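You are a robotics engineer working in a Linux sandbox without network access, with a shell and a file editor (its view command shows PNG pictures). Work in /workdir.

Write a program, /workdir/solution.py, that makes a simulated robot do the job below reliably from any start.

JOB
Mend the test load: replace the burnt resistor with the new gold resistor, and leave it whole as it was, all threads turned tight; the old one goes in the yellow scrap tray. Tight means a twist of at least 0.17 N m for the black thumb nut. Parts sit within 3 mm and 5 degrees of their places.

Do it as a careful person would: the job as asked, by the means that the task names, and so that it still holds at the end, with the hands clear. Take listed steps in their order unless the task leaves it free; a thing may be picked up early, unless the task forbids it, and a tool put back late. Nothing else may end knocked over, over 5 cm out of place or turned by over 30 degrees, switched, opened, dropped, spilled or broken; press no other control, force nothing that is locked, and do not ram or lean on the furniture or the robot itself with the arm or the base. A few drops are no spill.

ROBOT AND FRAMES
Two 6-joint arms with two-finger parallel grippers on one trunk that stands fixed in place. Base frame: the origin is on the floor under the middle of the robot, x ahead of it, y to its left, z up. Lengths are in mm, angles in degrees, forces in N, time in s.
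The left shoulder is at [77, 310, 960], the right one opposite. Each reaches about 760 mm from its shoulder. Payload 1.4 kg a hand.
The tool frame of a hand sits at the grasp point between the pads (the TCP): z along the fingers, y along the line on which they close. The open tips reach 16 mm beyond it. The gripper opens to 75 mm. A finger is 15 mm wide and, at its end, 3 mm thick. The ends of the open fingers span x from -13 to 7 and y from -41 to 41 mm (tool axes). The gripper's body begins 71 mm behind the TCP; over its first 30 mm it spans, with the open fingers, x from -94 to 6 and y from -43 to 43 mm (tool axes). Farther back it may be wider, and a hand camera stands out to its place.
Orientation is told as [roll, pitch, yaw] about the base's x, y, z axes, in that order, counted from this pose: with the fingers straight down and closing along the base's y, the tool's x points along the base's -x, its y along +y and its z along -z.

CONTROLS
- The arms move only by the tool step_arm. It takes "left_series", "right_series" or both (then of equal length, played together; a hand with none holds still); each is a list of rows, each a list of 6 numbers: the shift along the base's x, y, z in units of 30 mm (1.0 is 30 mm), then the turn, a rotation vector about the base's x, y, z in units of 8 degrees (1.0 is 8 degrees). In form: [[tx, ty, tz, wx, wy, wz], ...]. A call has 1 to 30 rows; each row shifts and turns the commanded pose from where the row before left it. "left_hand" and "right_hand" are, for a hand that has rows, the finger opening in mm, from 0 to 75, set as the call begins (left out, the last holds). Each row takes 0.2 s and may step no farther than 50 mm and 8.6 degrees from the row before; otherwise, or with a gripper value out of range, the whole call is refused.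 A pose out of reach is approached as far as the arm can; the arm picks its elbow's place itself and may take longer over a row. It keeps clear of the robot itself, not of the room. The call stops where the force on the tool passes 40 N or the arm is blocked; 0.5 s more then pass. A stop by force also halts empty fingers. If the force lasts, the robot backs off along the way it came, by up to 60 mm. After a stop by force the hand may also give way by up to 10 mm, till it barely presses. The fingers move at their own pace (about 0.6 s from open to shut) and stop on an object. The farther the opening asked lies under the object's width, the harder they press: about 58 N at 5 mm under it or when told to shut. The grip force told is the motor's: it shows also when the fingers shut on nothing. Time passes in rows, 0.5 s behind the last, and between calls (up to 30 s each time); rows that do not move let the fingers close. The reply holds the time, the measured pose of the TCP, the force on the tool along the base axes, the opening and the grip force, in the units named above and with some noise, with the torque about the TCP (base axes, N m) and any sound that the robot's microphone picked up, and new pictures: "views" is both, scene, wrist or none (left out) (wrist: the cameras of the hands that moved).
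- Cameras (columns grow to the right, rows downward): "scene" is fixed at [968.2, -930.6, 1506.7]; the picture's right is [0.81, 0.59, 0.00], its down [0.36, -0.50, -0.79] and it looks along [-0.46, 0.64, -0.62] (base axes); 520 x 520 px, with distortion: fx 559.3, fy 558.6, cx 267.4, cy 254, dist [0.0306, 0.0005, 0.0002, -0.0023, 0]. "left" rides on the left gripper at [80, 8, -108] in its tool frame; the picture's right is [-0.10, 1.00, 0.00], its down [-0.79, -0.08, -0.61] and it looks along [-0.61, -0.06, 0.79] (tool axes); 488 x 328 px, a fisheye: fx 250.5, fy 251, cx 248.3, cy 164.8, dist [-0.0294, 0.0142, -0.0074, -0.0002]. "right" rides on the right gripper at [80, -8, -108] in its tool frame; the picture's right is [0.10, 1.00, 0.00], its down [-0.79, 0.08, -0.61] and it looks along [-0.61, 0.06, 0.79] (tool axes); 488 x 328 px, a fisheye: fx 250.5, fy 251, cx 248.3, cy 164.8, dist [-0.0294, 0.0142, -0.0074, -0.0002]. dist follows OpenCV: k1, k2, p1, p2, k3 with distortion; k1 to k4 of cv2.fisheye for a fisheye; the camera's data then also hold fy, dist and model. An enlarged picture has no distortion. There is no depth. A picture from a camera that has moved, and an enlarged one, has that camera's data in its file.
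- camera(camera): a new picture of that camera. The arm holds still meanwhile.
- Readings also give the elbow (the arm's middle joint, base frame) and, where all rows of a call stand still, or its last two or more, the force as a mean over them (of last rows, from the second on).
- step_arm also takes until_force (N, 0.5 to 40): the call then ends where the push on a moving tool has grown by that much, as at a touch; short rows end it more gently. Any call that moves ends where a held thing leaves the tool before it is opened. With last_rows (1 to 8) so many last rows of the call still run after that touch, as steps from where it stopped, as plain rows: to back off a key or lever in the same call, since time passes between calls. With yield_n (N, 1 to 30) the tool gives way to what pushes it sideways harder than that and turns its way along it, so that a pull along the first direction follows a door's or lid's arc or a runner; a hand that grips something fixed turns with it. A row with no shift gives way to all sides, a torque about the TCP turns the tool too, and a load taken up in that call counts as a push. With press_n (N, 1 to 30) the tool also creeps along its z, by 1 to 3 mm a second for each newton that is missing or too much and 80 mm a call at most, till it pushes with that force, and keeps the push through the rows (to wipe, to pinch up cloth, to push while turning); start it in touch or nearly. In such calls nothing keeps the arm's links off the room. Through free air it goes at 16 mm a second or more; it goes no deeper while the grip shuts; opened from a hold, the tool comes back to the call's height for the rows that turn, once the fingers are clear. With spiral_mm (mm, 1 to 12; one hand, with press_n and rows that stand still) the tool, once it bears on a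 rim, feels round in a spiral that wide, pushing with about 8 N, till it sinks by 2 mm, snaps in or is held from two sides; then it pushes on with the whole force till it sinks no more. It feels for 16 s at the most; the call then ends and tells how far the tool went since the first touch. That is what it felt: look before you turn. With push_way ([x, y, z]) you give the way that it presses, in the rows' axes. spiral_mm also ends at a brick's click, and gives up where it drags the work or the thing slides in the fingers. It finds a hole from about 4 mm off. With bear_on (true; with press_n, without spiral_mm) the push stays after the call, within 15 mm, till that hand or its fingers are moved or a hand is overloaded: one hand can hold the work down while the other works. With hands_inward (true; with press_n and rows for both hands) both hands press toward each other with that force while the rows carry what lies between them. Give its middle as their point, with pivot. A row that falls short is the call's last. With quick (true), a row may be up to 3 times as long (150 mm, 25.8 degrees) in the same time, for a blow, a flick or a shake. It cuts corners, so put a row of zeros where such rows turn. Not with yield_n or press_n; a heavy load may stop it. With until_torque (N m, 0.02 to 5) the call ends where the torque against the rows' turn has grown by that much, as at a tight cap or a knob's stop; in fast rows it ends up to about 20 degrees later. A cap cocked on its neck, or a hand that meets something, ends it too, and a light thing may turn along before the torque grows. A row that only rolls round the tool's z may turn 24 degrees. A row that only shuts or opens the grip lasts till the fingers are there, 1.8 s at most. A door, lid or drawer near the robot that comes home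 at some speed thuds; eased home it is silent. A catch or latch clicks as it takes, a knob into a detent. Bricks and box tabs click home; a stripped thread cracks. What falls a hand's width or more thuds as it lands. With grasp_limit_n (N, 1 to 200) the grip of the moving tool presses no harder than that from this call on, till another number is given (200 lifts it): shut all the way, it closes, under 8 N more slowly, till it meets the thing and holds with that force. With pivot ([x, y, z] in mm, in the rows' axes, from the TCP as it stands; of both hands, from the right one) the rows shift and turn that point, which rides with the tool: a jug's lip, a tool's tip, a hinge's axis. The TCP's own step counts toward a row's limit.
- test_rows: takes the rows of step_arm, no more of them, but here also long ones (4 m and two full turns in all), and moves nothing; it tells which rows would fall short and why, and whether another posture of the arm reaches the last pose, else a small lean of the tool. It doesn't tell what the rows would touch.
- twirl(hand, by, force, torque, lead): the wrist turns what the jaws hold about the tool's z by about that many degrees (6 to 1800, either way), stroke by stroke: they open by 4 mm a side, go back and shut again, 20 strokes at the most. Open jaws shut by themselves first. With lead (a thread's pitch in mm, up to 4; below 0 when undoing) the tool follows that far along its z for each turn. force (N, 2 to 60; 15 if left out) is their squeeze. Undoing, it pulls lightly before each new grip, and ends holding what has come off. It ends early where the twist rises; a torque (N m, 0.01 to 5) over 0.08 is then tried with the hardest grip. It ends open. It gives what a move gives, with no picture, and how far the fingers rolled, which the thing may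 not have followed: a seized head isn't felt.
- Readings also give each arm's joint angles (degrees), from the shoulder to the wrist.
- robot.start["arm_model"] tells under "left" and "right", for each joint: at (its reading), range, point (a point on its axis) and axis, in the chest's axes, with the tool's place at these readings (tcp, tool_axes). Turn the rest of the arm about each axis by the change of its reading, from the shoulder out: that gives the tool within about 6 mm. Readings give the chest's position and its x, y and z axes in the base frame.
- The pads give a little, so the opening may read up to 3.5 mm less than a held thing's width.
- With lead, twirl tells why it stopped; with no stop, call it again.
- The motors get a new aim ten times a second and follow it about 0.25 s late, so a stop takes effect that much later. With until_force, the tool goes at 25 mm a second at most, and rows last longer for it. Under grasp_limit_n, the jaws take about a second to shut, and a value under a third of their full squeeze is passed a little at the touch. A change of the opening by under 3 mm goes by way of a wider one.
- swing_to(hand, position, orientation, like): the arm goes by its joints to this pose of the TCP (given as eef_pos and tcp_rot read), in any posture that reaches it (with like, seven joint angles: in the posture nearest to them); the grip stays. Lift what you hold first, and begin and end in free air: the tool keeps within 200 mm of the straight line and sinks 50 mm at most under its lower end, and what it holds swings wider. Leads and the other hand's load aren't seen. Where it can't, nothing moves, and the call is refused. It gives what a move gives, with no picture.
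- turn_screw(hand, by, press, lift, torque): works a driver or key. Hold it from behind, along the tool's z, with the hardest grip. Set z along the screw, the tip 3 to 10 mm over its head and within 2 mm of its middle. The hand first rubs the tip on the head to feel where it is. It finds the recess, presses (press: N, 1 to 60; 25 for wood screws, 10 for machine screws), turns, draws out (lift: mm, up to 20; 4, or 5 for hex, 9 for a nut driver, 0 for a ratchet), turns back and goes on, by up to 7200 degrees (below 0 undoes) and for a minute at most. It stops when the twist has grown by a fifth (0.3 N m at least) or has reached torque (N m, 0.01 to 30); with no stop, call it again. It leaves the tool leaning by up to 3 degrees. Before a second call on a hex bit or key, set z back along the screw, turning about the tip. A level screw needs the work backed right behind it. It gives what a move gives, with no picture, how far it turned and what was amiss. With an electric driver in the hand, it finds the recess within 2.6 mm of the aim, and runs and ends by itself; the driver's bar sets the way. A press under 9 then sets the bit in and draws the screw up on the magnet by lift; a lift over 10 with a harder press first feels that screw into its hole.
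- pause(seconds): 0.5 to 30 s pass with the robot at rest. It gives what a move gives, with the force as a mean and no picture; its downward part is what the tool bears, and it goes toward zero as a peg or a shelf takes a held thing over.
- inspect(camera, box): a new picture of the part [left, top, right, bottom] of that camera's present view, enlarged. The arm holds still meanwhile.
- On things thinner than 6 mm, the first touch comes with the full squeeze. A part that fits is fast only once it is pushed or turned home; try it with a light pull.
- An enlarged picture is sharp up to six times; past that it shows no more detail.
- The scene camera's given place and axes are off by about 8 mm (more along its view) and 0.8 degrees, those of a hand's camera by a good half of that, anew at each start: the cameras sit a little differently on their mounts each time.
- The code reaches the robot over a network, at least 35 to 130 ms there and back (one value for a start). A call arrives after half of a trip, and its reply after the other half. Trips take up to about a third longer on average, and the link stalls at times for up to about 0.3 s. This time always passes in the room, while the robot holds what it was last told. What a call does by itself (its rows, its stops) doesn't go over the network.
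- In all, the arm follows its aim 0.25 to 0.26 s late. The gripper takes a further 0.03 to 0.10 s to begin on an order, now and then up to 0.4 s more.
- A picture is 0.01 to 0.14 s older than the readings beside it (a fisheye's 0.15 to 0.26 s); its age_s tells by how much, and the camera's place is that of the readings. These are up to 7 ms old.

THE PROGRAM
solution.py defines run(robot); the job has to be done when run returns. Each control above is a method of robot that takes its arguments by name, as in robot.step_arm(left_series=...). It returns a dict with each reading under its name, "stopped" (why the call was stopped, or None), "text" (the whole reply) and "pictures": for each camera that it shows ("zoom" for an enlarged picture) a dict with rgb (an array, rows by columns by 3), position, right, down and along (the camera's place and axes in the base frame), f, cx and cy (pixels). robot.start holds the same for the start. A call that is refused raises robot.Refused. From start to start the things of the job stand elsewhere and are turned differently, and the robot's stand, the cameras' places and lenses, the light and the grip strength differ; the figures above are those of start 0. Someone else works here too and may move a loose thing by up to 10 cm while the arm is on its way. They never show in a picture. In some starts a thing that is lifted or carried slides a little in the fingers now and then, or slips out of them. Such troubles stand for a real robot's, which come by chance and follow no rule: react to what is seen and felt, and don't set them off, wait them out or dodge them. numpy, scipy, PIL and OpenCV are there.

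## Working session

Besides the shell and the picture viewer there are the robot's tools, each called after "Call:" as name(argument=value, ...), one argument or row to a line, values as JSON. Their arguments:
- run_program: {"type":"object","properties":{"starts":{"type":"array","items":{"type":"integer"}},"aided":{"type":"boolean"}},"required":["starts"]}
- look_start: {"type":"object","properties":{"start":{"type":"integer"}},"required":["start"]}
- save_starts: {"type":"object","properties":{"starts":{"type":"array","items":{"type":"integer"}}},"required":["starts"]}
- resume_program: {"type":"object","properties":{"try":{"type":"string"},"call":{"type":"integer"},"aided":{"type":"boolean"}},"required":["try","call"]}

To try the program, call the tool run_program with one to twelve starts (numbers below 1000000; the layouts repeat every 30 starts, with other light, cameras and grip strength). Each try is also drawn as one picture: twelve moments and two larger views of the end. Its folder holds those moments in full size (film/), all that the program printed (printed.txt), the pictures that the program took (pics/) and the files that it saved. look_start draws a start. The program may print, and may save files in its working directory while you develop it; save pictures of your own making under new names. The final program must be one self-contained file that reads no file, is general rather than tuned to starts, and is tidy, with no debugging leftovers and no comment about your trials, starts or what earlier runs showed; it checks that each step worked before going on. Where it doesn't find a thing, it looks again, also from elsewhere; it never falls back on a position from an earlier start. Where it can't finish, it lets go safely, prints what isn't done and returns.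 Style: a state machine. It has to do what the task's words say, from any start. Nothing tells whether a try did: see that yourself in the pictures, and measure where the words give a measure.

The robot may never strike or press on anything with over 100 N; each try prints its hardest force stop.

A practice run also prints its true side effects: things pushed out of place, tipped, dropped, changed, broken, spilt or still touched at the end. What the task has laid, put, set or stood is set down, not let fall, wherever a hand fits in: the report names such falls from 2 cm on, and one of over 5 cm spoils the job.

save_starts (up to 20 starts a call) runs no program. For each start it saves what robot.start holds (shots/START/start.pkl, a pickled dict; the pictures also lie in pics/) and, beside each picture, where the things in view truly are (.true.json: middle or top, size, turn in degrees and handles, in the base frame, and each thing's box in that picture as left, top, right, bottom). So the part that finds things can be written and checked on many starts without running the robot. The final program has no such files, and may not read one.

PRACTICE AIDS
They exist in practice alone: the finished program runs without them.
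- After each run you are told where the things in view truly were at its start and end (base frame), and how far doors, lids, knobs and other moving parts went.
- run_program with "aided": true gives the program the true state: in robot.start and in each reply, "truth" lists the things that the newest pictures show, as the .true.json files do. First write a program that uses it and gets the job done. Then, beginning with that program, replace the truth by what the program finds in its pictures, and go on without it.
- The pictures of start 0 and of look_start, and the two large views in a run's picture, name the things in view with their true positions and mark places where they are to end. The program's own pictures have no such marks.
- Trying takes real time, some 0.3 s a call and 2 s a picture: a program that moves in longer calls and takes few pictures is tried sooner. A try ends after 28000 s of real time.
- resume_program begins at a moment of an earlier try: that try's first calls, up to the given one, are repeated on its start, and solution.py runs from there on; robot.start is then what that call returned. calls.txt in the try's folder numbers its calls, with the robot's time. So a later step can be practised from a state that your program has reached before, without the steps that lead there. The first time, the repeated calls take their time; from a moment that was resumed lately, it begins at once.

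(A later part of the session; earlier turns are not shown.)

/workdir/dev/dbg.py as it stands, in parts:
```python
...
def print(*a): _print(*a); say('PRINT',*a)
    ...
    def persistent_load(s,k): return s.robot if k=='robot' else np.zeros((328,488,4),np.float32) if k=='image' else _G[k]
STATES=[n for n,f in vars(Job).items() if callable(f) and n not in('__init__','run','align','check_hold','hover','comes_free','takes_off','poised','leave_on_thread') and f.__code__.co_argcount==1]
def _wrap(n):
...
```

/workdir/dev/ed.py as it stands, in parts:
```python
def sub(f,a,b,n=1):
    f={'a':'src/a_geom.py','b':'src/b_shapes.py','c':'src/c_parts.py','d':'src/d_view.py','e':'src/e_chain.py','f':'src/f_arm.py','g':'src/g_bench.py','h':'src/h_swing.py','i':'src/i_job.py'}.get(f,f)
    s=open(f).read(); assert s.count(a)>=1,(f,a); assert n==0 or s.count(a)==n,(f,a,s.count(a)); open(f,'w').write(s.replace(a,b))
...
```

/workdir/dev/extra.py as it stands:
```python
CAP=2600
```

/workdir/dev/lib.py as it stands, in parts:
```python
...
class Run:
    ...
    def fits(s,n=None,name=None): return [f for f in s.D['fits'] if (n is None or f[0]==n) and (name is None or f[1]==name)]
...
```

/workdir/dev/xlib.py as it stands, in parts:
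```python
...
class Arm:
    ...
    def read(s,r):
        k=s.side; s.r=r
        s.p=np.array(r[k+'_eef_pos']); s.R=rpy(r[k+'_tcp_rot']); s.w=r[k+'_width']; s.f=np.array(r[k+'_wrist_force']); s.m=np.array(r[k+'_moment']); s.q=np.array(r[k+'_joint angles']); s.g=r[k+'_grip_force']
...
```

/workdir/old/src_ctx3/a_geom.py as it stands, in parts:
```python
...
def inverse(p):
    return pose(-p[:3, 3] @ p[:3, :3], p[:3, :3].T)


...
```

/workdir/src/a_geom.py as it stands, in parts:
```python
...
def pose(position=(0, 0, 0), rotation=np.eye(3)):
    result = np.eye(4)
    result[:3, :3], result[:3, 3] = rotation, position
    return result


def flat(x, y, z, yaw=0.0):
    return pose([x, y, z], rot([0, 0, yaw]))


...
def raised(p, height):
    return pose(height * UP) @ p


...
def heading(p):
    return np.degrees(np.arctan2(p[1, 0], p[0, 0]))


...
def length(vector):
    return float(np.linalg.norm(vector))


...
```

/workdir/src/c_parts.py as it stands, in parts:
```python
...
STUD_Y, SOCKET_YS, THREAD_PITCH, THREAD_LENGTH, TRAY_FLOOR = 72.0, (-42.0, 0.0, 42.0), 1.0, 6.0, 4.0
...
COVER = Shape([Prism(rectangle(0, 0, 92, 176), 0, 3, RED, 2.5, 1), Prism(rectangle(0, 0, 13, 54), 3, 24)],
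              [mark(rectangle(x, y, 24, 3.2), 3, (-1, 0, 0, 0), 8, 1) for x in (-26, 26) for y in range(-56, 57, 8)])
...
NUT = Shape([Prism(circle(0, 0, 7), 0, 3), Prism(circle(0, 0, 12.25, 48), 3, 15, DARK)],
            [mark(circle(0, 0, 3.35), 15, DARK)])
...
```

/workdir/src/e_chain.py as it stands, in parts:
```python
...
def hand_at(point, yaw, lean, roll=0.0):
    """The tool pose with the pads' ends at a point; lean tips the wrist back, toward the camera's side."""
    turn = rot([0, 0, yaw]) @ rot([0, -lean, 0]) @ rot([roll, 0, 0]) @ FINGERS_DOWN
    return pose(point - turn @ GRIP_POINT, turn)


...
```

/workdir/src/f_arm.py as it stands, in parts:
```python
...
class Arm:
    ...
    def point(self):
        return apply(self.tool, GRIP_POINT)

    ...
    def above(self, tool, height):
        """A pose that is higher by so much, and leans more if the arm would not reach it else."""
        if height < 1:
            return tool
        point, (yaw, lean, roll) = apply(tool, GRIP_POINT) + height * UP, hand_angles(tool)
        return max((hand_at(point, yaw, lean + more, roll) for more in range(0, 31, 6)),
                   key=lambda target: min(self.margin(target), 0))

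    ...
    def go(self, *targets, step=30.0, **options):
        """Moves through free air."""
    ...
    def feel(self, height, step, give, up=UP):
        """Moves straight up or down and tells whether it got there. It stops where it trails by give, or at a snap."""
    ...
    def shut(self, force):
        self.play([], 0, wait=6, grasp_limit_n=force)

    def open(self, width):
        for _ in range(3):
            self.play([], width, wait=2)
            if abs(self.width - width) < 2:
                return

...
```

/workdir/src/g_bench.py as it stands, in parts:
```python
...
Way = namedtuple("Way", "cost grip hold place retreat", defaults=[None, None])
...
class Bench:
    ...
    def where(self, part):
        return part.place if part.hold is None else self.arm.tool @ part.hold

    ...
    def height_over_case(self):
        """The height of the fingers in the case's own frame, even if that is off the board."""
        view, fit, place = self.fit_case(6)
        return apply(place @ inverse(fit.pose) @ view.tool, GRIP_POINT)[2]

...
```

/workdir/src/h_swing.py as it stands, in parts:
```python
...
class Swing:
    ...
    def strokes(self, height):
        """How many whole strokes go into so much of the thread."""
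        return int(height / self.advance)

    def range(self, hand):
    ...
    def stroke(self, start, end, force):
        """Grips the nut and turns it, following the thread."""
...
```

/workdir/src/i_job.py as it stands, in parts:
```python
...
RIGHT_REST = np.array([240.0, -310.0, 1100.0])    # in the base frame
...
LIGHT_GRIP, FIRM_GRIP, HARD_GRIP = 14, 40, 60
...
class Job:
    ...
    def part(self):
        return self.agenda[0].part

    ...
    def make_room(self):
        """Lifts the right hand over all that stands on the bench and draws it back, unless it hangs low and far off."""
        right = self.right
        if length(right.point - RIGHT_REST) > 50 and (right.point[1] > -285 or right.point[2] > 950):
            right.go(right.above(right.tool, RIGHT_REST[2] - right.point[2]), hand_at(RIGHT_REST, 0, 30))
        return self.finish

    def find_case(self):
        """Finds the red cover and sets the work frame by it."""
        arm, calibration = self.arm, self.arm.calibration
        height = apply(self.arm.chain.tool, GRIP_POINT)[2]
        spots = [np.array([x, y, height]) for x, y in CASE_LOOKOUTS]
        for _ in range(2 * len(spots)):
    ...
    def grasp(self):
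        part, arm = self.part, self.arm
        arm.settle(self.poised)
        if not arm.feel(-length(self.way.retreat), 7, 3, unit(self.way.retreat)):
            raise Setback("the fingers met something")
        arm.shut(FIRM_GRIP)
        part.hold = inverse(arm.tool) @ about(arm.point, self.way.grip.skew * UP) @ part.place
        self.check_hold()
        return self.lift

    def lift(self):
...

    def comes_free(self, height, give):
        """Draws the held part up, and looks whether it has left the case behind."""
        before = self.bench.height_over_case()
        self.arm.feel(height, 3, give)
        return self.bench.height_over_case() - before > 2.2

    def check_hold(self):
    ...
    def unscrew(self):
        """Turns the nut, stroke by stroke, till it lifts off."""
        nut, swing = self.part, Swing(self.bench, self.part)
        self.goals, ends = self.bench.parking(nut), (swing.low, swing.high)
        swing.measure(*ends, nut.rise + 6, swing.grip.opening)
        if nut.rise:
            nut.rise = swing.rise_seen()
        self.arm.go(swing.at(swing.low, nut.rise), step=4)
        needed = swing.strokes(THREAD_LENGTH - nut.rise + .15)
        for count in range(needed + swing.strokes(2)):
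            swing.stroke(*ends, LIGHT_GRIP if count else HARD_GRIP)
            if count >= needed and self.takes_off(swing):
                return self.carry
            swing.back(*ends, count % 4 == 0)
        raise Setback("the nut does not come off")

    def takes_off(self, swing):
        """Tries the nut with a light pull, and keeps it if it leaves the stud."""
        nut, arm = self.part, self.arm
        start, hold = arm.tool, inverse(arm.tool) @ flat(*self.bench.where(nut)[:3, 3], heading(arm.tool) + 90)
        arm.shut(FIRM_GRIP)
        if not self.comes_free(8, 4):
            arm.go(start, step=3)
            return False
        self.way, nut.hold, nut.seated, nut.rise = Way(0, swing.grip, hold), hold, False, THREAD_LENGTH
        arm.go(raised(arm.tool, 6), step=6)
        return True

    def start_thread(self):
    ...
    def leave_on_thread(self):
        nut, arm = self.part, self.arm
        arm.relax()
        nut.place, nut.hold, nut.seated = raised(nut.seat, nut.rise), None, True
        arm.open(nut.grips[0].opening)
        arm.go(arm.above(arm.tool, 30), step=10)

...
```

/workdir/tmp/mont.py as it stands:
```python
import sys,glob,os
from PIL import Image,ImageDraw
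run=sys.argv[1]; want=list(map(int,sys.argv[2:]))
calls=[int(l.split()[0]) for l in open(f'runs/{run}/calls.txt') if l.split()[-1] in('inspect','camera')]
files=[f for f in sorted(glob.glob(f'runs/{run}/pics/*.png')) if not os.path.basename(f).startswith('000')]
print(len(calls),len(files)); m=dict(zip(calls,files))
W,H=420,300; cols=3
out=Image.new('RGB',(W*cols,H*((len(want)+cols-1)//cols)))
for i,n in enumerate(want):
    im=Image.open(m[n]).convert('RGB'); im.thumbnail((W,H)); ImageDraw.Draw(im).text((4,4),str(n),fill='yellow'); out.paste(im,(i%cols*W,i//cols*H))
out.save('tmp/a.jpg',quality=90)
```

```bash
cd /workdir && cat src/[a-z]_*.py > solution.py && cmp solution.py old/solution_run027_clean.py && echo restored; ls runs/*/log.txt | sed 's/runs\///; s/_start.*//' | uniq -c | tr '\n' ' '; echo; f=$(ls runs/02[0-4]*/log.txt | head -1); echo $f; grep -n "comes_free" -B4 -A3 $f | cut -c1-230 | head -70
```

```text
restored
      3 010       3 011       4 012       7 013      12 014      12 015      12 016      12 017      12 018      12 019       6 023      10 024       8 026 
runs/023_start100/log.txt
159-[81 190.6]    unscrew.back at [ 0.  72.8 71.9] [-109.   22.   -0.] err [ 0.   0.8 -0.2  0.   0.2  0.1] F [-3.9  0.5 -0.6] M [ 0.02 -0.03 -0.01] w 39.4 0.0
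160-[82 195.5]    unscrew.stroke at [-0.7 72.9 72.3] [70. 22.  0.] err [-0.1  0.7 -0.3  0.2  0.2 -0.3] F [-3.6  1.9 -0.6] M [-0.03  0.    0.  ] w 22.9 14.5
161-[83 197.3]    takes_off.shut at [-0.2 73.3 72.6] [70. 22.  0.] err [ 0.4  1.1 -0.1  0.2  0.2 -0.1] F [-2.6  1.4 -0.4] M [ 0.03 -0.05 -0.05] w 22.3 38.8
162-[84 197.3]   fit COVER [-0.04  0.38 51.99] [ 0.38 -0.07  0.55] d [-0.04  0.38 -0.01] sup 0.9 337
163:[85 198.5]    comes_free.feel at [-0.3 73.  75.8] [70. 22.  0.] err [ 0.3  0.8  0.5  0.2  0.3 -0.1] F [-0.4  0.4 -2.8] M [-0.03 -0.04 -0.05] w 22.3 38.6
164:[86 199.6]    comes_free.feel at [-0.3 72.2 79.1] [70. 22. -0.] err [ 0.2  0.   1.1  0.1 -0.1 -0.2] F [ 3.2 -2.3 -1.2] M [-0.02  0.04 -0.01] w 22.3 39.3
165:[87 200.6]    comes_free.feel at [-0.1 73.1 80.4] [70. 22. -0.] err [ 0.4  0.9 -0.3  0.  -0.2 -0.2] F [-0.5  0.6 -2. ] M [-0.02 -0.05  0.01] w 22.3 39.4
166-[88 200.6]   fit COVER [-0.19  0.25 52.33] [ 0.36 -0.13  0.45] d [-0.19  0.25  0.33] sup 0.88 338
167-[89 201.8]    takes_off.go at [-0.2 74.2 86.6] [70. 22.  0.] err [-0.1  1.1  0.2  0.2  0.4 -0.3] F [ 0.   0.2 -2.2] M [ 0.   -0.02 -0.01] w 22.3 39.3
168-[89 201.8] STATE carry | take off the left thumb nut tries 1.5
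--
247-[152 346.9]    unscrew.back at [  0.  -71.1  72.2] [-134.   22.    0.] err [ 0.   1.  -0.  -0.4 -0.  -0.1] F [-3.2  1.7 -2.6] M [-0.04  0.    0.04] w 40.4 0.0
248-[153 351.4]    unscrew.stroke at [ -1.9 -70.9  72.3] [45. 22.  0.] err [-0.5  0.2 -0.2  0.2  0.1 -0.4] F [-2.1  3.6 -0.4] M [-0.11  0.04 -0.04] w 24.4 9.8
249-[154 353.2]    takes_off.shut at [ -1.1 -70.5  71.8] [46. 22.  0.] err [ 0.3  0.6 -0.6  0.1  0.  -0.1] F [-1.4  0.3 -0.1] M [ 0.02  0.   -0.03] w 23.7 38.2
250-[155 353.2]   fit COVER [-1.14  0.6  52.82] [0.38 0.38 0.82] d [-1.14  0.6   0.82] sup 0.91 298
251:[156 354.5]    comes_free.feel at [ -1.3 -70.5  75.5] [46. 22.  0.] err [ 0.1  0.5  0.4  0.3  0.2 -0.2] F [-1.   1.2 -1.9] M [-0.01 -0.01 -0.03] w 23.7 38.2
252:[157 355.5]    comes_free.feel at [ -1.1 -70.7  77.8] [46. 22.  0.] err [ 0.3  0.4  0.   0.3  0.2 -0.2] F [ 0.6  0.5 -1.2] M [-0.02 -0.02 -0.03] w 23.7 37.8
253:[158 356.5]    comes_free.feel at [ -1.3 -70.6  79.4] [46. 22.  0.] err [ 0.1  0.4 -1.   0.3  0.2 -0.2] F [ 1.7 -0.8 -0.7] M [0.   0.01 0.01] w 23.7 38.3
254-[159 356.5]   fit COVER [-1.21  0.48 53.27] [0.36 0.33 0.82] d [-1.21  0.48  1.27] sup 0.87 308
255-[160 357.7]    takes_off.go at [ -0.7 -70.1  85.3] [45. 22.  1.] err [ 0.6  0.5 -0.1  0.2  0.2 -0.3] F [-1.6  1.  -0.6] M [-0.04 -0.01  0.01] w 23.7 38.0
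256-[160 357.7] STATE carry | take off the right thumb nut tries 0.25
--
1798-[412 786.9]    grasp.shut at [-0.5 -0.2 33.8] [-0. 22.  0.] err [-0.5  0.  -0.5  0.   0.1 -0.1] F [ 1.6 -1.   2.1] M [-0.08  0.21  0.  ] w 17.1 37.4
1799-[412 786.9] STATE lift | put the burnt resistor in the scrap tray tries 0.25
1800-[413 786.9]   fit case12 [-0.33 -0.52 -0.03] [ 0.01 -0.03 -0.09] d [-0.33 -0.52 -0.03] sup 0.93 462
1801-[414 788.2] SOUND pop | ['heard: pop']
1802:[414 788.2]    comes_free.feel at [ 0.1 -0.4 37.8] [-0. 22. -0.] err [ 0.1 -0.2  0.8 -0.1  0.  -0. ] F [ 0.8 -0.4 -1.4] M [ 0.01 -0.03  0.04] w 17.1 37.2
1803:[415 789.2]    comes_free.feel at [ 0.6 -0.3 40.5] [-0. 22. -0.] err [ 0.6 -0.1  0.8 -0.2 -0.1 -0. ] F [-0.3 -0.2 -2.6] M [-0.01 -0.03  0.01] w 17.1 37.3
1804:[416 790.2]    comes_free.feel at [ 1.2 -0.4 42.9] [ 0. 22. -0.] err [ 1.2 -0.2  0.6 -0.2 -0.1  0.1] F [-0.5 -0.3 -2.8] M [-0.02 -0.07  0.02] w 17.1 37.2
1805:[417 791.2]    comes_free.feel at [ 0.3 -0.4 45.1] [-0. 22. -0.] err [ 0.3 -0.3  0.2 -0.1  0.  -0. ] F [ 0.1 -0.7 -3. ] M [0.02 0.   0.04] w 17.1 37.7
1806:[418 792.2]    comes_free.feel at [ 0.7 -0.4 48.6] [-0. 22. -0.] err [ 0.7 -0.2  1.  -0.2 -0.1 -0. ] F [ 0.8  1.  -2.2] M [ 0.03 -0.02  0.02] w 17.1 37.0
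1807-[419 792.2]   fit case12 [ 0.03 -0.18  0.48] [-0.05 -0.07 -0.03] d [ 0.03 -0.18  0.48] sup 0.95 468
1808-[420 793.8]    lift.go at [ 0.6 -0.  61.3] [ 0. 22. -0.] err [-0.1  0.3  0.7  0.1  0.1  0.1] F [ 0.2 -0.6 -2.1] M [-0.01 -0.02  0.02] w 17.1 37.5
1809-[420 793.8] STATE carry | put the burnt resistor in the scrap tray tries 0.25
--
2212-[644 1101.8]    g.start_thread at [ 2.2 74.7 70.6] [-110.   22.   -0.] err [ 1.4  2.1  2.4  0.3 -0.1 -0.1] F [-4.5  0.7  2. ] M [ 0.06 -0.3   0.05] w 23.1 34.4
2213-[645 1102.8]    start_thread.relax at [ 2.2 73.8 71.2] [-110.   22.   -0.] err [-0.  -0.9  0.6  0.1 -0.  -0.1] F [-3.4  1.2 -2.6] M [ 0.   -0.04 -0.03] w 23.1 34.8
2214-[646 1104.6]    takes_off.shut at [ 2.2 73.8 71.2] [-110.   22.   -0.] err [-0.  -0.9  0.6  0.1 -0.  -0.1] F [-3.6  1.5 -3.3] M [-0.09 -0.04 -0.05] w 23.0 34.2
2215-[647 1104.6]   fit COVER [ 0.34 -1.03 52.07] [-0.15 -0.04 -0.04] d [ 0.34 -1.03  0.07] sup 0.9 326
2216:[648 1105.9]    comes_free.feel at [ 2.  74.1 72.5] [-110.   22.   -0.] err [-0.2 -0.7 -0.8  0.1  0.  -0.2] F [-2.9  0.3 -9. ] M [ 0.04 -0.08 -0.02] w 23.0 33.9
2217:[649 1106.9]    comes_free.feel at [ 2.4 74.  74.4] [-110.   22.   -0.] err [ 0.2 -0.7 -1.5  0.1  0.  -0.1] F [  0.8  -0.6 -11.2] M [ 0.1  -0.11 -0.05] w 22.7 34.2
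2218:[650 1107.9]    comes_free.feel at [ 2.8 74.  76.7] [-110.   22.   -0.] err [ 0.7 -0.8 -2.   0.2  0.1 -0.2] F [ -0.6  -1.2 -12.7] M [ 0.16 -0.16  0.  ] w 22.7 33.8
2219-[651 1107.9]   fit COVER [ 0.88  7.56 55.84] [ 1.34 -0.07 -0.1 ] d [0.88 7.56 3.84] sup 0.66 267
2220-[652 1109.8]    takes_off.go at [ 2.8 74.9 71.2] [-110.   21.   -0.] err [ 0.6  1.   0.   0.3 -0.1 -0.1] F [ 5.5 -0.9  3.5] M [-0.04  0.29 -0.07] w 22.6 33.3
2221-[652 1109.8] STATE let_go | fit the left thumb nut tries 0.25
--
2396-[772 1317.0]    g.start_thread at [  1.5 -70.5  74.3] [-129.   23.    0.] err [ 0.3 -1.6  2.1 -0.3 -0.   0.2] F [ 2.4 -1.5  3.8] M [-0.04  0.02  0.01] w 23.0 37.5
2397-[773 1318.0]    start_thread.relax at [  1.1 -71.1  74.4] [-129.   22.    0.] err [-0.4 -0.6  0.1  0.1  0.1 -0.1] F [-4.3  2.7 -2.5] M [-0.09 -0.09  0.02] w 23.0 37.4
2398-[774 1319.8]    takes_off.shut at [  1.2 -71.1  74.4] [-129.   22.    0.] err [-0.3 -0.6  0.1  0.1  0.1 -0.1] F [-3.5  1.5 -3.9] M [-0.11  0.03  0.01] w 23.0 37.3
2399-[775 1319.8]   fit COVER [-0.77 -1.48 52.15] [-0.29 -0.51 -0.04] d [-0.77 -1.48  0.15] sup 0.83 303
2400:[776 1321.1]    comes_free.feel at [  1.6 -70.3  76.2] [-129.   22.   -0.] err [ 0.1  0.2 -0.8  0.3  0.1 -0.1] F [-4.3  4.  -9.8] M [-0.23 -0.1   0.03] w 22.9 36.2
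2401:[777 1322.1]    comes_free.feel at [  2.  -69.9  77.1] [-129.   22.   -0.] err [ 0.5  0.6 -2.5  0.3  0.1 -0. ] F [-2.4  1.  -9.3] M [-0.18 -0.1   0.05] w 22.9 35.9
2402:[778 1323.1]    comes_free.feel at [  2.1 -69.1  80.1] [-129.   22.   -0.] err [ 0.5  1.3 -2.2  0.6  0.1 -0.1] F [ -3.4   1.2 -11.2] M [-0.26 -0.14  0.04] w 23.0 35.2
2403-[779 1323.1]   fit COVER [-0.08  0.09 55.47] [-1.67 -0.    0.14] d [-0.08  0.09  3.47] sup 0.84 314
2404-[780 1324.8]    takes_off.go at [  1.8 -71.1  74.4] [-129.   22.    0.] err [ 0.7 -0.  -0.   0.2 -0.4  0.1] F [ 4.6 -3.8  6.5] M [0.41 0.21 0.05] w 22.3 34.5
2405-[780 1324.8] STATE let_go | fit the right thumb nut tries 0.25
```

```bash
cd /workdir && cat > dev/an50.py <<'E'
import re,glob,numpy as np
num=lambda s:[float(x) for x in re.findall(r'-?\d+\.?\d*',s)]
free,held,un=[],[],[]
for f in sorted(glob.glob('runs/01[6-9]*/log.txt')+glob.glob('runs/02*/log.txt')):
    L=open(f).read().split('\n'); strokes=[]; tests=0; state=''
    for i,l in enumerate(L):
        if 'STATE' in l:
            if state=='unscrew' and strokes: un.append((f[5:-8],len(strokes),tests,span,l.split()[3]))
            state=l.split()[3]; strokes=[]; tests=0
        if 'unscrew.stroke' in l: strokes.append(num(l.split('] [')[1].split(']')[0])[0])
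        if 'unscrew.back' in l and strokes: span=strokes[-1]-num(l.split('] [')[1].split(']')[0])[0]
        if 'takes_off.shut' in l:
            tests+=1
            z0=num(l.split('at [')[1].split(']')[0])[2]; zs=[];Fs=[];fits=[]
            for m in L[i+1:i+12]:
                if 'comes_free.feel' in m: zs.append(num(m.split('at [')[1].split(']')[0])[2]-z0); Fs.append(num(m.split('F [')[1].split(']')[0])[2])
                elif 'fit COVER' in m: fits.append((len(zs),num(m.split('COVER [')[1].split(']')[0]),num(m.split('] [')[1].split(']')[0])))
                elif 'takes_off' in m or 'STATE' in m: break
            a=[x for x in fits if x[0]==0]; b=[x for x in fits if x[0]>0]
            if not(a and b and zs): continue
            y=num(l.split('at [')[1].split(']')[0])[1]
            h=lambda x:x[1][2]+np.radians(x[2][0])*(y-x[1][1])
            c=h(b[-1])-h(a[-1]); g=zs[-1]-c
            (free if g>2.2 else held).append((f[5:-8],state,np.round(zs,1),round(c,1),round(g,1),Fs))
print(len(free),len(held))
for name,S in(('free',free),('held',held)):
    print(name,'rise',np.percentile([s[2][-1] for s in S],[0,5,50,95,100]).round(1),'case',np.percentile([s[3] for s in S],[0,5,50,95,100]).round(1),'gain',np.percentile([s[4] for s in S],[0,5,50,95,100]).round(1))
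    print('  first step',np.percentile([s[2][0] for s in S],[0,5,50,95,100]).round(1),'second',np.percentile([s[2][1] for s in S if len(s[2])>1],[0,5,50,95,100]).round(1),'Fz',np.percentile([np.mean(s[5]) for s in S],[0,5,50,95,100]).round(1))
for s in free:
    if abs(s[3])>1.3 or s[4]<5: print('F',s)
for s in held:
    if s[4]>1.2 or s[3]>6.8 or s[3]<3: print('H',s)
import collections
print(sorted(collections.Counter((round(u[3]/10)*10,u[1],u[2],round(u[1]*round(u[3]/10)*10/360,2),u[4]) for u in un).items()))
E
python3 dev/an50.py | cut -c1-2500
```

```text
102 55
free rise [ 4.2  5.6  7.8  9.5 10.8] case [-0.4  0.   0.6  1.5  2.9] gain [ 3.8  5.2  7.2  8.8 10.8]
  first step [0.  1.  2.9 4.6 5.1] second [1.8 3.1 5.4 6.9 8. ] Fz [-2.3 -1.9 -1.3 -0.4 -0.2]
held rise [0.6 1.2 4.9 6.1 6.6] case [0.6 1.1 4.7 5.9 6.3] gain [-0.5 -0.3  0.1  0.6  0.9]
  first step [0.3 0.4 1.5 2.3 2.5] second [0.6 1.2 3.1 4.  4.4] Fz [-12.7 -11.6  -9.8  -7.1  -3.9]
F ('016_start10', 'unscrew', array([3.9, 5.7, 9.8]), np.float64(1.8), np.float64(8.0), [-1.0, -1.3, 1.5])
F ('018_start26', 'unscrew', array([1. , 3.4, 5.1]), np.float64(1.3), np.float64(3.8), [0.0, -1.7, -1.9])
F ('019_start41', 'unscrew', array([1.1, 4.2, 8.1]), np.float64(2.9), np.float64(5.2), [-0.4, -1.1, -0.9])
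F ('019_start45', 'unscrew', array([0. , 2.1, 4.2]), np.float64(0.3), np.float64(3.9), [-1.0, -1.6, -1.5])
F ('019_start50', 'unscrew', array([1. , 2.9, 4.8]), np.float64(1.0), np.float64(3.8), [-0.9, -1.6, 0.1])
F ('019_start56', 'unscrew', array([3.5, 5.4, 8.9]), np.float64(1.7), np.float64(7.2), [-1.3, -1.9, -0.9])
F ('019_start57', 'unscrew', array([5. , 5.7, 7.6]), np.float64(1.4), np.float64(6.2), [0.5, -2.4, -2.0])
F ('023_start129', 'unscrew', array([2.6, 3.4, 5.6]), np.float64(1.7), np.float64(3.9), [-1.4, 0.7, -1.9])
F ('024_start129', 'unscrew', array([1.8, 4.9, 9.6]), np.float64(1.6), np.float64(8.0), [-1.2, -1.6, -0.7])
F ('024_start65', 'unscrew', array([3.3, 6.1, 5.3]), np.float64(1.0), np.float64(4.3), [-0.1, -1.4, -0.6])
F ('024_start69', 'unscrew', array([1.2, 3. , 6.7]), np.float64(1.5), np.float64(5.2), [0.5, -2.1, 0.9])
H ('019_start46', 'start_thread', array([0.4, 0.9]), np.float64(1.0), np.float64(-0.1), [-8.7, -9.4])
H ('019_start50', 'start_thread', array([0.4, 1.1]), np.float64(0.6), np.float64(0.5), [-6.5, -3.8])
H ('023_start129', 'start_thread', array([0.9, 1.6, 2.7]), np.float64(2.6), np.float64(0.1), [-4.8, -7.8, -9.9])
H ('023_start99', 'start_thread', array([0.8, 1.3]), np.float64(1.1), np.float64(0.2), [0.6, -8.4])
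H ('024_start69', 'start_thread', array([0.5, 0.6]), np.float64(0.9), np.float64(-0.3), [-7.3, -9.7])
H ('024_start81', 'start_thread', array([1.2, 2.5, 3.3]), np.float64(2.9), np.float64(0.4), [-9.0, -10.6, -11.1])
[((80, 28, 1, 6.22, 'carry'), 1), ((90, 25, 1, 6.25, 'carry'), 3), ((100, 23, 1, 6.39, 'carry'), 8), ((110, 21, 1, 6.42, 'carry'), 4), ((120, 19, 1, 6.33, 'carry'), 8), ((130, 18, 1, 6.5, 'carry'), 2), ((140, 16, 1, 6.22, 'carry'), 4), ((150, 15, 1, 6.25, 'carry'), 4), ((160, 14, 1, 6.22, 'carry'), 8), ((170, 14, 1, 6.61, 'carry'), 6), ((180, 13, 1, 6.5, 'carry'), 54)]
```

```bash
cd /workdir && cat dev/ed.py && cat > tmp/e.py <<'E'
from ed import sub
sub('i','''        """Lifts the right hand over all that stands on the bench and draws it back, unless it hangs low and far off."""
        right = self.right
        if length(right.point - RIGHT_REST) > 50 and (right.point[1] > -285 or right.point[2] > 950):
            right.go(right.above(right.tool, RIGHT_REST[2] - right.point[2]), hand_at(RIGHT_REST, 0, 30))
''','''        """Lifts the right hand over all that stands on the bench and draws it back, unless it hangs low and far off.

        A low hand first moves to the left, as its wide body may be under the edge of the leaning card.
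        """
        right = self.right
        low = right.point[2] < 950
        if length(right.point - RIGHT_REST) > 50 and (right.point[1] > -285 or not low):
            if low:
                right.go(pose([0, 75, 25]) @ right.tool, step=15)
            right.go(right.above(right.tool, RIGHT_REST[2] - right.point[2]), hand_at(RIGHT_REST, 0, 30))
''')
sub('i','''        part, arm = self.part, self.arm
        start, height = arm.tool, part.entry * part.seated + 8
        if part.shape is NUT and length((part.place - part.seat)[:2, 3]) < 15:
            if not self.comes_free(height, 4):
                arm.go(start, step=3)
                self.leave_on_thread()
                return self.begin
        elif not (self.comes_free(height, 12) if part.small and part.seated else arm.feel(height, 4, 7)):
''','''        part, arm = self.part, self.arm
        height = part.entry * part.seated + 8
        if part.shape is NUT and length((part.place - part.seat)[:2, 3]) < 15:
            if not self.leaves_stud():
                self.leave_on_thread()
                return self.begin
        elif not (self.leaves_socket(height) if part.small and part.seated else arm.feel(height, 4, 7)):
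''')
sub('i','''    def comes_free(self, height, give):
        """Draws the held part up, and looks whether it has left the case behind."""
        before = self.bench.height_over_case()
        self.arm.feel(height, 3, give)
        return self.bench.height_over_case() - before > 2.2
''','''    def leaves_socket(self, height):
        """Draws the held resistor up, and looks whether it has left the case behind."""
        before = self.bench.height_over_case()
        self.arm.feel(height, 3, 12)
        return self.bench.height_over_case() - before > 2.2

    def leaves_stud(self):
        """Draws the held nut up bit by bit. If the case follows, it is set back before it can leave its brackets."""
        arm, start, level, before = self.arm, self.arm.tool, self.arm.point[2], self.bench.height_over_case()
        for _ in range(7):
            arm.feel(1.2, 1.5, 4)
            risen = arm.point[2] - level
            gained = self.bench.height_over_case() - before if risen > 1.7 else 0.0
            if gained > 2.2:
                arm.go(raised(arm.tool, 10), step=4)
                return True
            if risen - gained > 1.7 and arm.force[2] < -4.5:
                break
        arm.go(start, step=3)
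        return False
''')
sub('i','''        needed = swing.strokes(THREAD_LENGTH - nut.rise + .15)
        for count in range(needed + swing.strokes(2)):
            swing.stroke(*ends, LIGHT_GRIP if count else HARD_GRIP)
            if count >= needed and self.takes_off(swing):
''','''        safe = swing.strokes(THREAD_LENGTH - nut.rise - .2)    # after any later stroke the nut may be free
        for count in range(safe + swing.strokes(2.5)):
            swing.stroke(*ends, LIGHT_GRIP if count else HARD_GRIP)
            if count >= safe and self.takes_off(swing):
''')
sub('i','''        start, hold = arm.tool, inverse(arm.tool) @ flat(*self.bench.where(nut)[:3, 3], heading(arm.tool) + 90)
        arm.shut(FIRM_GRIP)
        if not self.comes_free(8, 4):
            arm.go(start, step=3)
            return False
        self.way, nut.hold, nut.seated, nut.rise = Way(0, swing.grip, hold), hold, False, THREAD_LENGTH
        arm.go(raised(arm.tool, 6), step=6)
        return True
''','''        hold = inverse(arm.tool) @ flat(*self.bench.where(nut)[:3, 3], heading(arm.tool) + 90)
        arm.shut(FIRM_GRIP)
        if not self.leaves_stud():
            return False
        self.way, nut.hold, nut.seated, nut.rise = Way(0, swing.grip, hold), hold, False, THREAD_LENGTH
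        return True
''')
E
PYTHONPATH=dev python3 tmp/e.py && sed -i "s/'comes_free',/'comes_free','leaves_stud','leaves_socket',/" dev/dbg.py && cat dev/mall.sh && grep -n "force" dev/mock.py | head; sed -n 1,200p dev/mock.py | cut -c1-200 | head -150
```

```text
def sub(f,a,b,n=1):
    f={'a':'src/a_geom.py','b':'src/b_shapes.py','c':'src/c_parts.py','d':'src/d_view.py','e':'src/e_chain.py','f':'src/f_arm.py','g':'src/g_bench.py','h':'src/h_swing.py','i':'src/i_job.py'}.get(f,f)
    s=open(f).read(); assert s.count(a)>=1,(f,a); assert n==0 or s.count(a)==n,(f,a,s.count(a)); open(f,'w').write(s.replace(a,b))
def block(f,a,b,new):
    f={'a':'src/a_geom.py','b':'src/b_shapes.py','c':'src/c_parts.py','d':'src/d_view.py','e':'src/e_chain.py','f':'src/f_arm.py','g':'src/g_bench.py','h':'src/h_swing.py','i':'src/i_job.py'}.get(f,f)
    s=open(f).read(); assert s.count(a)==1,(a,s.count(a)); i=s.index(a); j=s.index(b,i) if b else len(s); open(f,'w').write(s[:i]+new+s[j:])
#!/bin/sh
cd /workdir; mkdir -p tmp/m; echo "$@" | tr ' ' '\n' | OMP_NUM_THREADS=1 xargs -P2 -I{} sh -c 'timeout 2400 python dev/mock.py {} > tmp/m/{}.txt 2>&1'; for n in "$@"; do tail -n 14 tmp/m/$n.txt | cut -c1-${W:-420}; done
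35:            r.update({a+'_eef_pos':T[:3,3],a+'_tcp_rot':[ro,-l,y],a+'_joint angles':q,a+'_width':s.w,a+'_grip_force':20*(s.held is not None),a+'_wrist_force':[0,0,0],a+'_moment':[0,0,s.mz]})
"""kinematic mock with oracle fits: checks logic, reach and clearances"""
import sys; sys.path.insert(0,'/workdir/dev')
from lib import *
import lib, tab, traceback
rng=np.random.default_rng(0)
class Ob:
    def __init__(s,name,shape,place,col): s.name,s.shape,s.place,s.col=name,shape,place,np.array(col,float); s.fixed=None; s.turns=0
class Mock:
    class Refused(Exception): pass
    def __init__(s,n,verbose=False):
        s.start=pickle.load(open(f'/workdir/shots/{n}/start.pkl','rb')); T=tab.truth(n); s.verbose=verbose
        c=np.array([t for t in T if t['name']=='red vented cover'][0]['centre']); s.W=W=flat(c[0],c[1],800)
        g=[t for t in T if t['name']=='gold resistor' and t['centre'][2]!=826][0]; y=[t for t in T if t['name']=='yellow scrap tray']
        R=rot([0,0,g['yaw']+90])
        if g['tilt']>45: R=R@rot([90*(1 if n%4 else -1),0,0])
        elif g['tilt']:
            out=np.array([-1,0,0]) if g['centre'][0]-c[0]<-60 else np.array([1,0,0]) if g['centre'][0]-c[0]>60 else np.array([0,1,0])
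            R=rot(np.cross(UP,out)*g['tilt'])@R
        G,K=(220,170,40),(30,30,30)
        s.obs=[Ob('nutL',NUT,W@flat(0,72,55),K),Ob('nutR',NUT,W@flat(0,-72,55),K),Ob('cover',COVER,W@flat(0,0,52),(210,70,60)),Ob('sink',SINK,W@flat(0,0,36),K),
               Ob('burnt',BURNT,W@flat(0,0,16),(60,48,35)),Ob('spare',RESISTOR,pose(np.array(g['centre'])-10*R[:,2],R),G),
               Ob('tray',Shape(TRAY.solids+[Prism(rectangle(0,0,120,90),0,4)]),flat(*y[0]['centre'][:2],808,y[0]['yaw']+90) if y else W@flat(0,-175,8),(230,200,30))]
        s.O={o.name:o for o in s.obs}
        for k in('nutL','nutR'): s.O[k].fixed='thread'
        s.O['burnt'].fixed='snap'
        s.static=[Ob('case',case_shape(()),W,(150,150,155)),Ob('board',BOARD,W,(80,170,165)),Ob('brackets',BRACKETS,W,(100,100,105))]+[Ob('gold',RESISTOR,W@flat(0,y,16),G) for y in(-42,42)]
        s.ch={k:Chain(s.start,k) for k in('left','right')}; s.cmd={k:s.ch[k].tool.copy() for k in s.ch}; s.tool=dict(s.cmd); s.q={k:s.ch[k].zero.copy() for k in s.ch}
        s.mount=inverse(s.ch['left'].tool)@camera_pose(s.start['pictures']['left']); s.w=75.; s.heard=None; s.held=None; s.t=0; s.n=0; s.pics=0; s.mz=0; s.bad=set(); s.mingap=(99,'')
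        s.first=s.O['spare'].place.copy(); s.log=[]; s.rng=np.random.default_rng(n+int(os.environ.get('SEED',0))); s.drops={k:int(os.environ.get('DROPS',0)) for k in s.O}
        s.lens=View(s.start['pictures']['left'],0)
    def reply(s,**k):
        s.n+=1; r=dict(stopped=None,text='',clock=s.t,heard=s.heard,**k); s.heard=None
        for a in s.ch:
            T=s.tool[a]; y,l,ro=hand_angles(T); q=np.zeros(7); q[MOVING_JOINTS]=s.q[a]
            r.update({a+'_eef_pos':T[:3,3],a+'_tcp_rot':[ro,-l,y],a+'_joint angles':q,a+'_width':s.w,a+'_grip_force':20*(s.held is not None),a+'_wrist_force':[0,0,0],a+'_moment':[0,0,s.mz]})
        return r
    def support(s,o,P):
        L=inverse(s.W)@P; x,y=L[:2,3]
        if abs(x)<3 and o.name.startswith('nut') and abs(abs(y)-72)<3: return 861
        if abs(x)<3 and abs(y)<3 and o.shape is not NUT: return 800+{'cover':52,'sink':36,'spare':16,'burnt':16}[o.name]
        if (abs((inverse(s.O['tray'].place)@P)[:2,3])<[57,42]).all(): return s.O['tray'].place[2,3]+4
        if abs(x)<42 and abs(y)<84: return 855 if length((s.O['cover'].place-s.W)[:2,3])<3 and o.name!='cover' else 815
        return 808 if abs(x+10)<85 and abs(y)<235 else 800
    def step_arm(s,left_series=None,right_series=None,left_hand=None,quick=False,grasp_limit_n=None):
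        a='left' if left_series else 'right'; rows=np.array(left_series or right_series)*np.repeat([30,8],3)
        assert len(rows)<=30
        if grasp_limit_n: s.lim=grasp_limit_n
        for r in rows:
            if length(r[:3])>50*(3 if quick else 1) or length(r[3:])>8.6*(3 if quick else 1): raise Exception(f'row too long {r}')
        if left_hand is not None:
            if left_hand>0 and s.held:
                o=s.held; s.held=None
                if not o.fixed:
                    o.place=Part('',o.shape,0,(0,0)).levelled(o.place)
                    fall=apply(o.place,o.shape.corners)[:,2].min()-s.support(o,o.place); o.place=raised(o.place,-fall)
                    if fall>3: s.bad.add(f'fall {o.name} {fall:.0f}')
            if left_hand>0 or not s.held: s.w=left_hand
            if left_hand==0 and not s.held:
                T=s.tool['left']; g=apply(T,GRIP_POINT); o=min(s.obs[:6],key=lambda o:o.shape.gaps(apply(inverse(o.place),[g]))[0])
                if o.shape.gaps(apply(inverse(o.place),[g]))[0]<2.5:
                    if (o.name in('spare','burnt') or o.shape is NUT and abs(T[:3,1]@o.place[:3,2])>.7) and not o.fixed:
                        k=np.argmax(abs(T[:3,1]@o.place[:3,:3])); ax=o.place[:3,k]*np.sign(T[:3,1]@o.place[:3,k]); cr=np.cross(ax,T[:3,1]); o.place=about(g,np.degrees(cr/np.sinc(np.arcsin(length(cr))/
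                    s.held=o; s.rel=inverse(T)@o.place; s.w=np.ptp(apply(s.rel,o.shape.corners if o.shape is NUT else o.shape.solids[-1].corners)[:,1])
        for r in rows:
            s.t+=.2; old=s.tool[a]; s.cmd[a]=moved(s.cmd[a],r); qc=s.ch[a].solve(s.cmd[a],s.q[a]); T=s.ch[a].place(np.clip(s.q[a],qc-JOINT_DRAG*.9,qc+JOINT_DRAG*.9)); o=s.held if a=='left' else None
            if o:
                P=T@s.rel
                if o.fixed=='thread':
                    d=wrap(heading(T)-heading(old)); s.mz=0
                    o.turns+=d/360
                    if o.turns<0: s.mz=min(-o.turns*360*.0155,.9); o.turns=max(o.turns,-(.03 if s.lim<20 else .2))
                    z=855+np.clip(o.turns,0,6); side=length(P[:2,3]-o.place[:2,3])
                    if side>2.5: s.bad.add(f'nut pushed {side:.0f}')
                    o.place=flat(*o.place[:2,3],z)
                    if o.turns>6: o.fixed=None
                    else: T=raised(T,z-P[2,3])
                elif o.fixed=='snap':
                    if P[2,3]-816>3: o.fixed=None; s.heard='pop'
                    else: T=raised(T,816-P[2,3])
                if not o.fixed:
                    d=s.support(o,P)-apply(P,o.shape.corners)[:,2].min()
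                    if d>0 and (d<25 and not(o.name=='spare' and length((P-s.first)[:3,3])<12 and tilt(P)>8 and tilt(P)<18)): T=raised(T,d)
                    o.place=T@s.rel
                    if o.name.startswith('nut') and s.support(o,P)==861 and d>-.1 and wrap(heading(T)-heading(old))<-2: o.fixed='thread'; o.turns=6
                    if o.name=='spare' and s.support(o,P)==816 and d>2: o.fixed='snap'; s.heard='snap'
            q=s.ch[a].solve(T,s.q[a]); assert q is not None
            if (q<s.ch[a].limits[:,0]).any() or (q>s.ch[a].limits[:,1]).any(): s.bad.add('limit '+a)
            s.q[a]=q; s.tool[a]=T
            if a=='left' and s.held and not s.held.fixed and length(r[:2])>15 and s.drops.get(s.held.name) and s.rng.random()<.15:
                s.drops[s.held.name]-=1; s.drop(); s.cmd[a]=T; return dict(s.reply(),stopped='held thing left')
            if a=='left':
                pts=apply(T,hand_probes(round(s.w))); pts=pts[pts[:,2]<900]
                if len(pts):
                    for b in s.obs+s.static:
                        if b is s.held: continue
                        g=b.shape.gaps(apply(inverse(b.place),pts)).min()
                        if g<s.mingap[0]: s.mingap=(round(g,1),b.name,s.n)
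                    if pts[:,2].min()<800: s.bad.add('table')
        s.t+=.6
        return s.reply()
    def drop(s):
        o=s.held; p=Part('',o.shape,0,(0,0)); s.held=None; s.w=0; r=s.rng
        for k in range(500):
            c=apply(o.place,p.middle)[:2]+r.normal(0,15+k/3,2); P=flat(*c,0,heading(o.place)+r.normal(0,60 if p.small else 15))
            if p.small: P=p.turned(P@pose(rotation=rot([0,90*(o.shape is not NUT and r.random()<.15),0])),r.choice([0,90,180,-90]))
            P=raised(P,s.support(o,P)-p.bottom(P)); pts=apply(P,o.shape.probes()); L=apply(inverse(s.W),pts)
            if abs(L[:,0]).max()<135 and all(b.shape.gaps(apply(inverse(b.place),pts)).min()>-.1 for b in s.obs+s.static if b is not o): break
        o.place=P; s.log.append(f'DROP {o.name} {apply(inverse(s.W)@P,p.middle).round()} h{heading(P):.0f} t{tilt(P):.0f}')
    def render(s,pic,size):
        C=s.tool['left']@s.mount; pic=dict(pic,position=C[:3,3],right=C[:3,0],down=C[:3,1],along=C[:3,2],rgb=np.zeros((*size,3),np.uint8))
        v=View(pic,s.w); v.camera=C; px=np.stack(np.meshgrid(np.arange(size[1]),np.arange(size[0])),-1).reshape(-1,2)
        G=v.on_plane(px,800); D=G-v.eye; t=np.ones(len(px)); col=np.tile([90.,86,80],(len(px),1))
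        for o in s.obs+s.static:
            back=inverse(o.place); e=apply(back,v.eye)
            for so in o.shape.solids:
                u=v.project(apply(o.place,Shape([so]).probes(30))); I=np.flatnonzero(((px>=u.min(0)-3)&(px<=u.max(0)+3)).all(1))
                d=D[I]@back[:3,:3].T; rate=d@so.planes[:,:3].T; out=so.planes[:,:3]@e+so.planes[:,3]; cr=-out/np.where(abs(rate)<1e-9,1e-9,rate)
                en=np.where(rate<0,cr,0).max(1); le=np.where(rate>=0,cr,9).min(1); hit=(en<le)&(en<t[I]); J=I[hit]; t[J]=en[hit]; col[J]=o.col*(1.5 if o.shape is NUT and so is NUT.solids[0] else 1)
                if o.shape is RESISTOR:
                    p=e+d[hit]*en[hit,None]; ink=(p[:,2]>19.9)&(abs(p[:,1])<4)&(np.sin(p[:,0]*.6+(p[:,0]/14)**2+p[:,1]*.3)>.3)&(p[:,0]<12); col[J[ink]]*=.3
        pic['rgb']=col.reshape(*size,3).astype(np.uint8); s.pics+=1; return pic
    def camera(s,camera): return s.reply(pictures={camera:s.render(s.start['pictures']['left'],(328,488))})
    def inspect(s,camera,box):
        l=s.lens; assert box[2]>box[0] and box[3]>box[1] and min(box)>=0
        u=(np.array([[box[0],box[1]],[box[2],box[3]],[box[0],box[3]],[box[2],box[1]]])-l.centre)/l.focal; r=np.hypot(*u.T)[:,None]+1e-9; u=u/r*np.tan(np.minimum(r,1.1))
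        f=200/np.ptp(u,axis=0).max(); return s.reply(pictures={'zoom':s.render(dict(f=f,cx=-u[:,0].min()*f,cy=-u[:,1].min()*f),tuple((np.ptp(u,axis=0)*f+1).astype(int)[::-1]))})
def oracle(self,shape,guess,spread,others=(),search=0,turn=0,reach=1.5):
    M=lib.M; info=np.diag([100.]*6)
    if not shape.solids: return Fit(np.eye(4),1.,50,info)
    toV=self.camera@inverse(self.reading)
    if shape is STUD: return Fit(guess,.9,20,info)
    if len(shape.solids)>8: cands=[M.W]
    else: cands=[o.place for o in M.obs if o.shape is shape or (shape is BLOCK and o.name=='spare') or (shape is TRAY_OUTLINE and o.name=='tray')]
    out=[]
    for P in cands:
        P=toV@P
        if shape is NUT: alts=[Q@flat(0,0,0,heading(inverse(Q)@guess)) for Q in Part('',NUT,0,(0,0)).alike(P)[::2]]
        elif shape in(BLOCK,BURNT): alts=Part('',shape,0,(0,0)).alike(P)
        else: alts=[P,P@flat(0,0,0,180)]
        out+=alts
    P=min(out,key=lambda P:length(difference(guess,P)))
    d=difference(guess,P); n=len(self.visible_edges(shape,P,others))
    if length(d[:3])>search+reach+12 or length(d[3:])>30: return Fit(guess,0.,0,info*0)
    return Fit(moved(P,rng.normal(0,1,6)*.05),.9,n,info)
View.fit=oracle
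def one(n,verbose):
    M=lib.M=Mock(n); t0=time.time(); job=Job(M); trace=M.log
    orig=job.finish
    for name in [k for k,f in vars(Job).items() if callable(f) and k in('approach','carry','let_go','recover','tighten')]:
        def w(f=getattr(job,name),name=name):
```

```bash
cd /workdir && sed -n 150,200p dev/mock.py | cut -c1-260; cat dev/lib.py | head -20; python3 - <<'E'
calls=[int(l.split()[0]) for l in open('runs/027_start145/calls.txt') if l.split()[-1] in('inspect','camera')]
print([c for c in calls if 180<c<230])
E
python3 tmp/mont.py 027_start145 $(python3 -c "
calls=[int(l.split()[0]) for l in open('runs/027_start145/calls.txt') if l.split()[-1] in('inspect','camera')]
print(*[c for c in calls if 185<c<230][:12])"); grep -n "def hand_at" -A22 src/a_geom.py src/b_shapes.py src/e_chain.py | cut -c1-170; sed -n 104,113p src/b_shapes.py
```

```text
        def w(f=getattr(job,name),name=name):
            r=f()
            if name=='carry' and job.goal is not None: trace.append(f"{job.part.name[:5]}>{job.goal[:2,3].round().astype(int)}{heading(job.goal):.0f}t{tilt(job.goal):.0f}/{hand_angles(job.goal@inverse(job.part.hold))[:2].round().astype(int)}")
            if name=='tighten': trace.append(f'swing{job.swing.high-job.swing.low:.0f}' if job.swing else '')
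            if verbose: print(name,M.n,job.agenda[0].words)
            return r
        setattr(job,name,w)
    try: job.run()
    except Exception: traceback.print_exc()
    L={o.name:inverse(M.W)@o.place for o in M.obs}
    print(n,'calls',M.n,'pics',M.pics,'t',round(M.t),'cpu',round(time.time()-t0),M.bad,M.mingap,'spare',L['spare'][:3,3].round(1),round(heading(L['spare'])),[round(tilt(L[k])) for k in L],'nuts',[round(M.O[k].turns,2) for k in('nutL','nutR')]); print('   ',' '
if __name__=='__main__':
    for n in sys.argv[1:]:
        if n!='v': one(int(n),'v' in sys.argv)
import glob,json,pickle,os,sys,time
sys.path[:0]=['/workdir/dev','/workdir']
from mont import mont
for f in sorted(glob.glob('/workdir/src/[a-z]_*.py')): exec(compile(open(f).read(),f,'exec'))
np.set_printoptions(precision=2,suppress=True,linewidth=200)
def loadpic(f):
    f=f[:-4] if f.endswith('.png') else f
    d=json.load(open(f+'.json')); d['rgb']=cv2.imread(f+'.png')[:,:,::-1].copy(); return d
def overlay(v,items,k=1,others=(),gain=1.):
    items=[(*i,others)[:3] for i in items]
    im=cv2.resize(np.clip(255*(v.image[:,:,2::-1]/255)**(1/gain),0,255).astype(np.uint8),None,fx=k,fy=k,interpolation=cv2.INTER_CUBIC)
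    for j,(shape,place,others) in enumerate(items):
        rows=shape.edges(apply(inverse(place),v.eye)); P=apply(place,rows[:,:3]); ok=v.sees(P,others)
        for u,o in zip(v.project(P),ok):
            if o: cv2.circle(im,tuple(np.round(((u+.5)*k-.5)*16).astype(int)),12,[(0,255,0),(255,0,255),(255,255,0),(0,128,255)][j%4],-1,cv2.LINE_AA,4)
    return im
def shape_of(n): return case_shape(() if n=='case10' else (-42,42)) if n.startswith('case') else globals().get(n)
class Run:
    def __init__(s,d):
        s.d='/workdir/runs/'+d; s.D=pickle.load(open(s.d+'/dbg.pkl','rb')); s.views={v['n']:v for v in s.D['views']}
[184, 185, 186, 188, 190, 191, 193, 194, 196, 197, 199, 200, 202, 203, 205, 206, 208, 212, 214, 215, 217, 218, 220, 221, 223, 228]
161 161
src/e_chain.py:14:def hand_at(point, yaw, lean, roll=0.0):
src/e_chain.py-15-    """The tool pose with the pads' ends at a point; lean tips the wrist back, toward the camera's side."""
src/e_chain.py-16-    turn = rot([0, 0, yaw]) @ rot([0, -lean, 0]) @ rot([roll, 0, 0]) @ FINGERS_DOWN
src/e_chain.py-17-    return pose(point - turn @ GRIP_POINT, turn)
src/e_chain.py-18-
src/e_chain.py-19-
src/e_chain.py-20-def hand_angles(tool):
src/e_chain.py-21-    """Yaw, lean and roll of a tool pose, or of several."""
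src/e_chain.py-22-    x, y, z = (tool[..., :3, :3] @ FINGERS_DOWN).T
src/e_chain.py-23-    return np.degrees([np.arctan2(x[1], x[0]), np.arctan2(x[2], np.hypot(x[0], x[1])), np.arctan2(y[2], z[2])])
src/e_chain.py-24-
src/e_chain.py-25-
src/e_chain.py-26-def hand_above(tips, yaw, lean):
src/e_chain.py-27-    """The tool pose over the origin that has the fingers' lowest corner at the height tips."""
src/e_chain.py-28-    tool = hand_at(np.zeros(3), yaw, lean)
src/e_chain.py-29-    return raised(tool, tips - apply(tool, [[6, 0, 16], [-6, 0, 16]])[:, 2].min())
src/e_chain.py-30-
src/e_chain.py-31-
src/e_chain.py-32-class Chain:
src/e_chain.py-33-    """An arm's joints as the motors read them, in the base frame."""
src/e_chain.py-34-
src/e_chain.py-35-    def __init__(self, start, side):
src/e_chain.py-36-        model = {key: np.array(value, float) for key, value in start["arm_model"][side].items()}
    def probes(self, step=6.0):
        """Points spread over the bodies."""
        return np.vstack([np.linspace(a, b, int(length(b - a) / step) + 2) for solid in self.solids
                          for a, b in combinations(solid.corners[::len(solid.corners) // 16 + 1], 2)])


def finger_solids(width):
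    """The fingers at this opening, in the tool frame."""
    sections = ((16, -6, 2.5), (-15, -28, 6.5), (-71, -70, 24))
    return [Solid([[x, side * (width / 2 + y), z] for z, back, thick in pair for x in (6, back) for y in (0, thick)])
```

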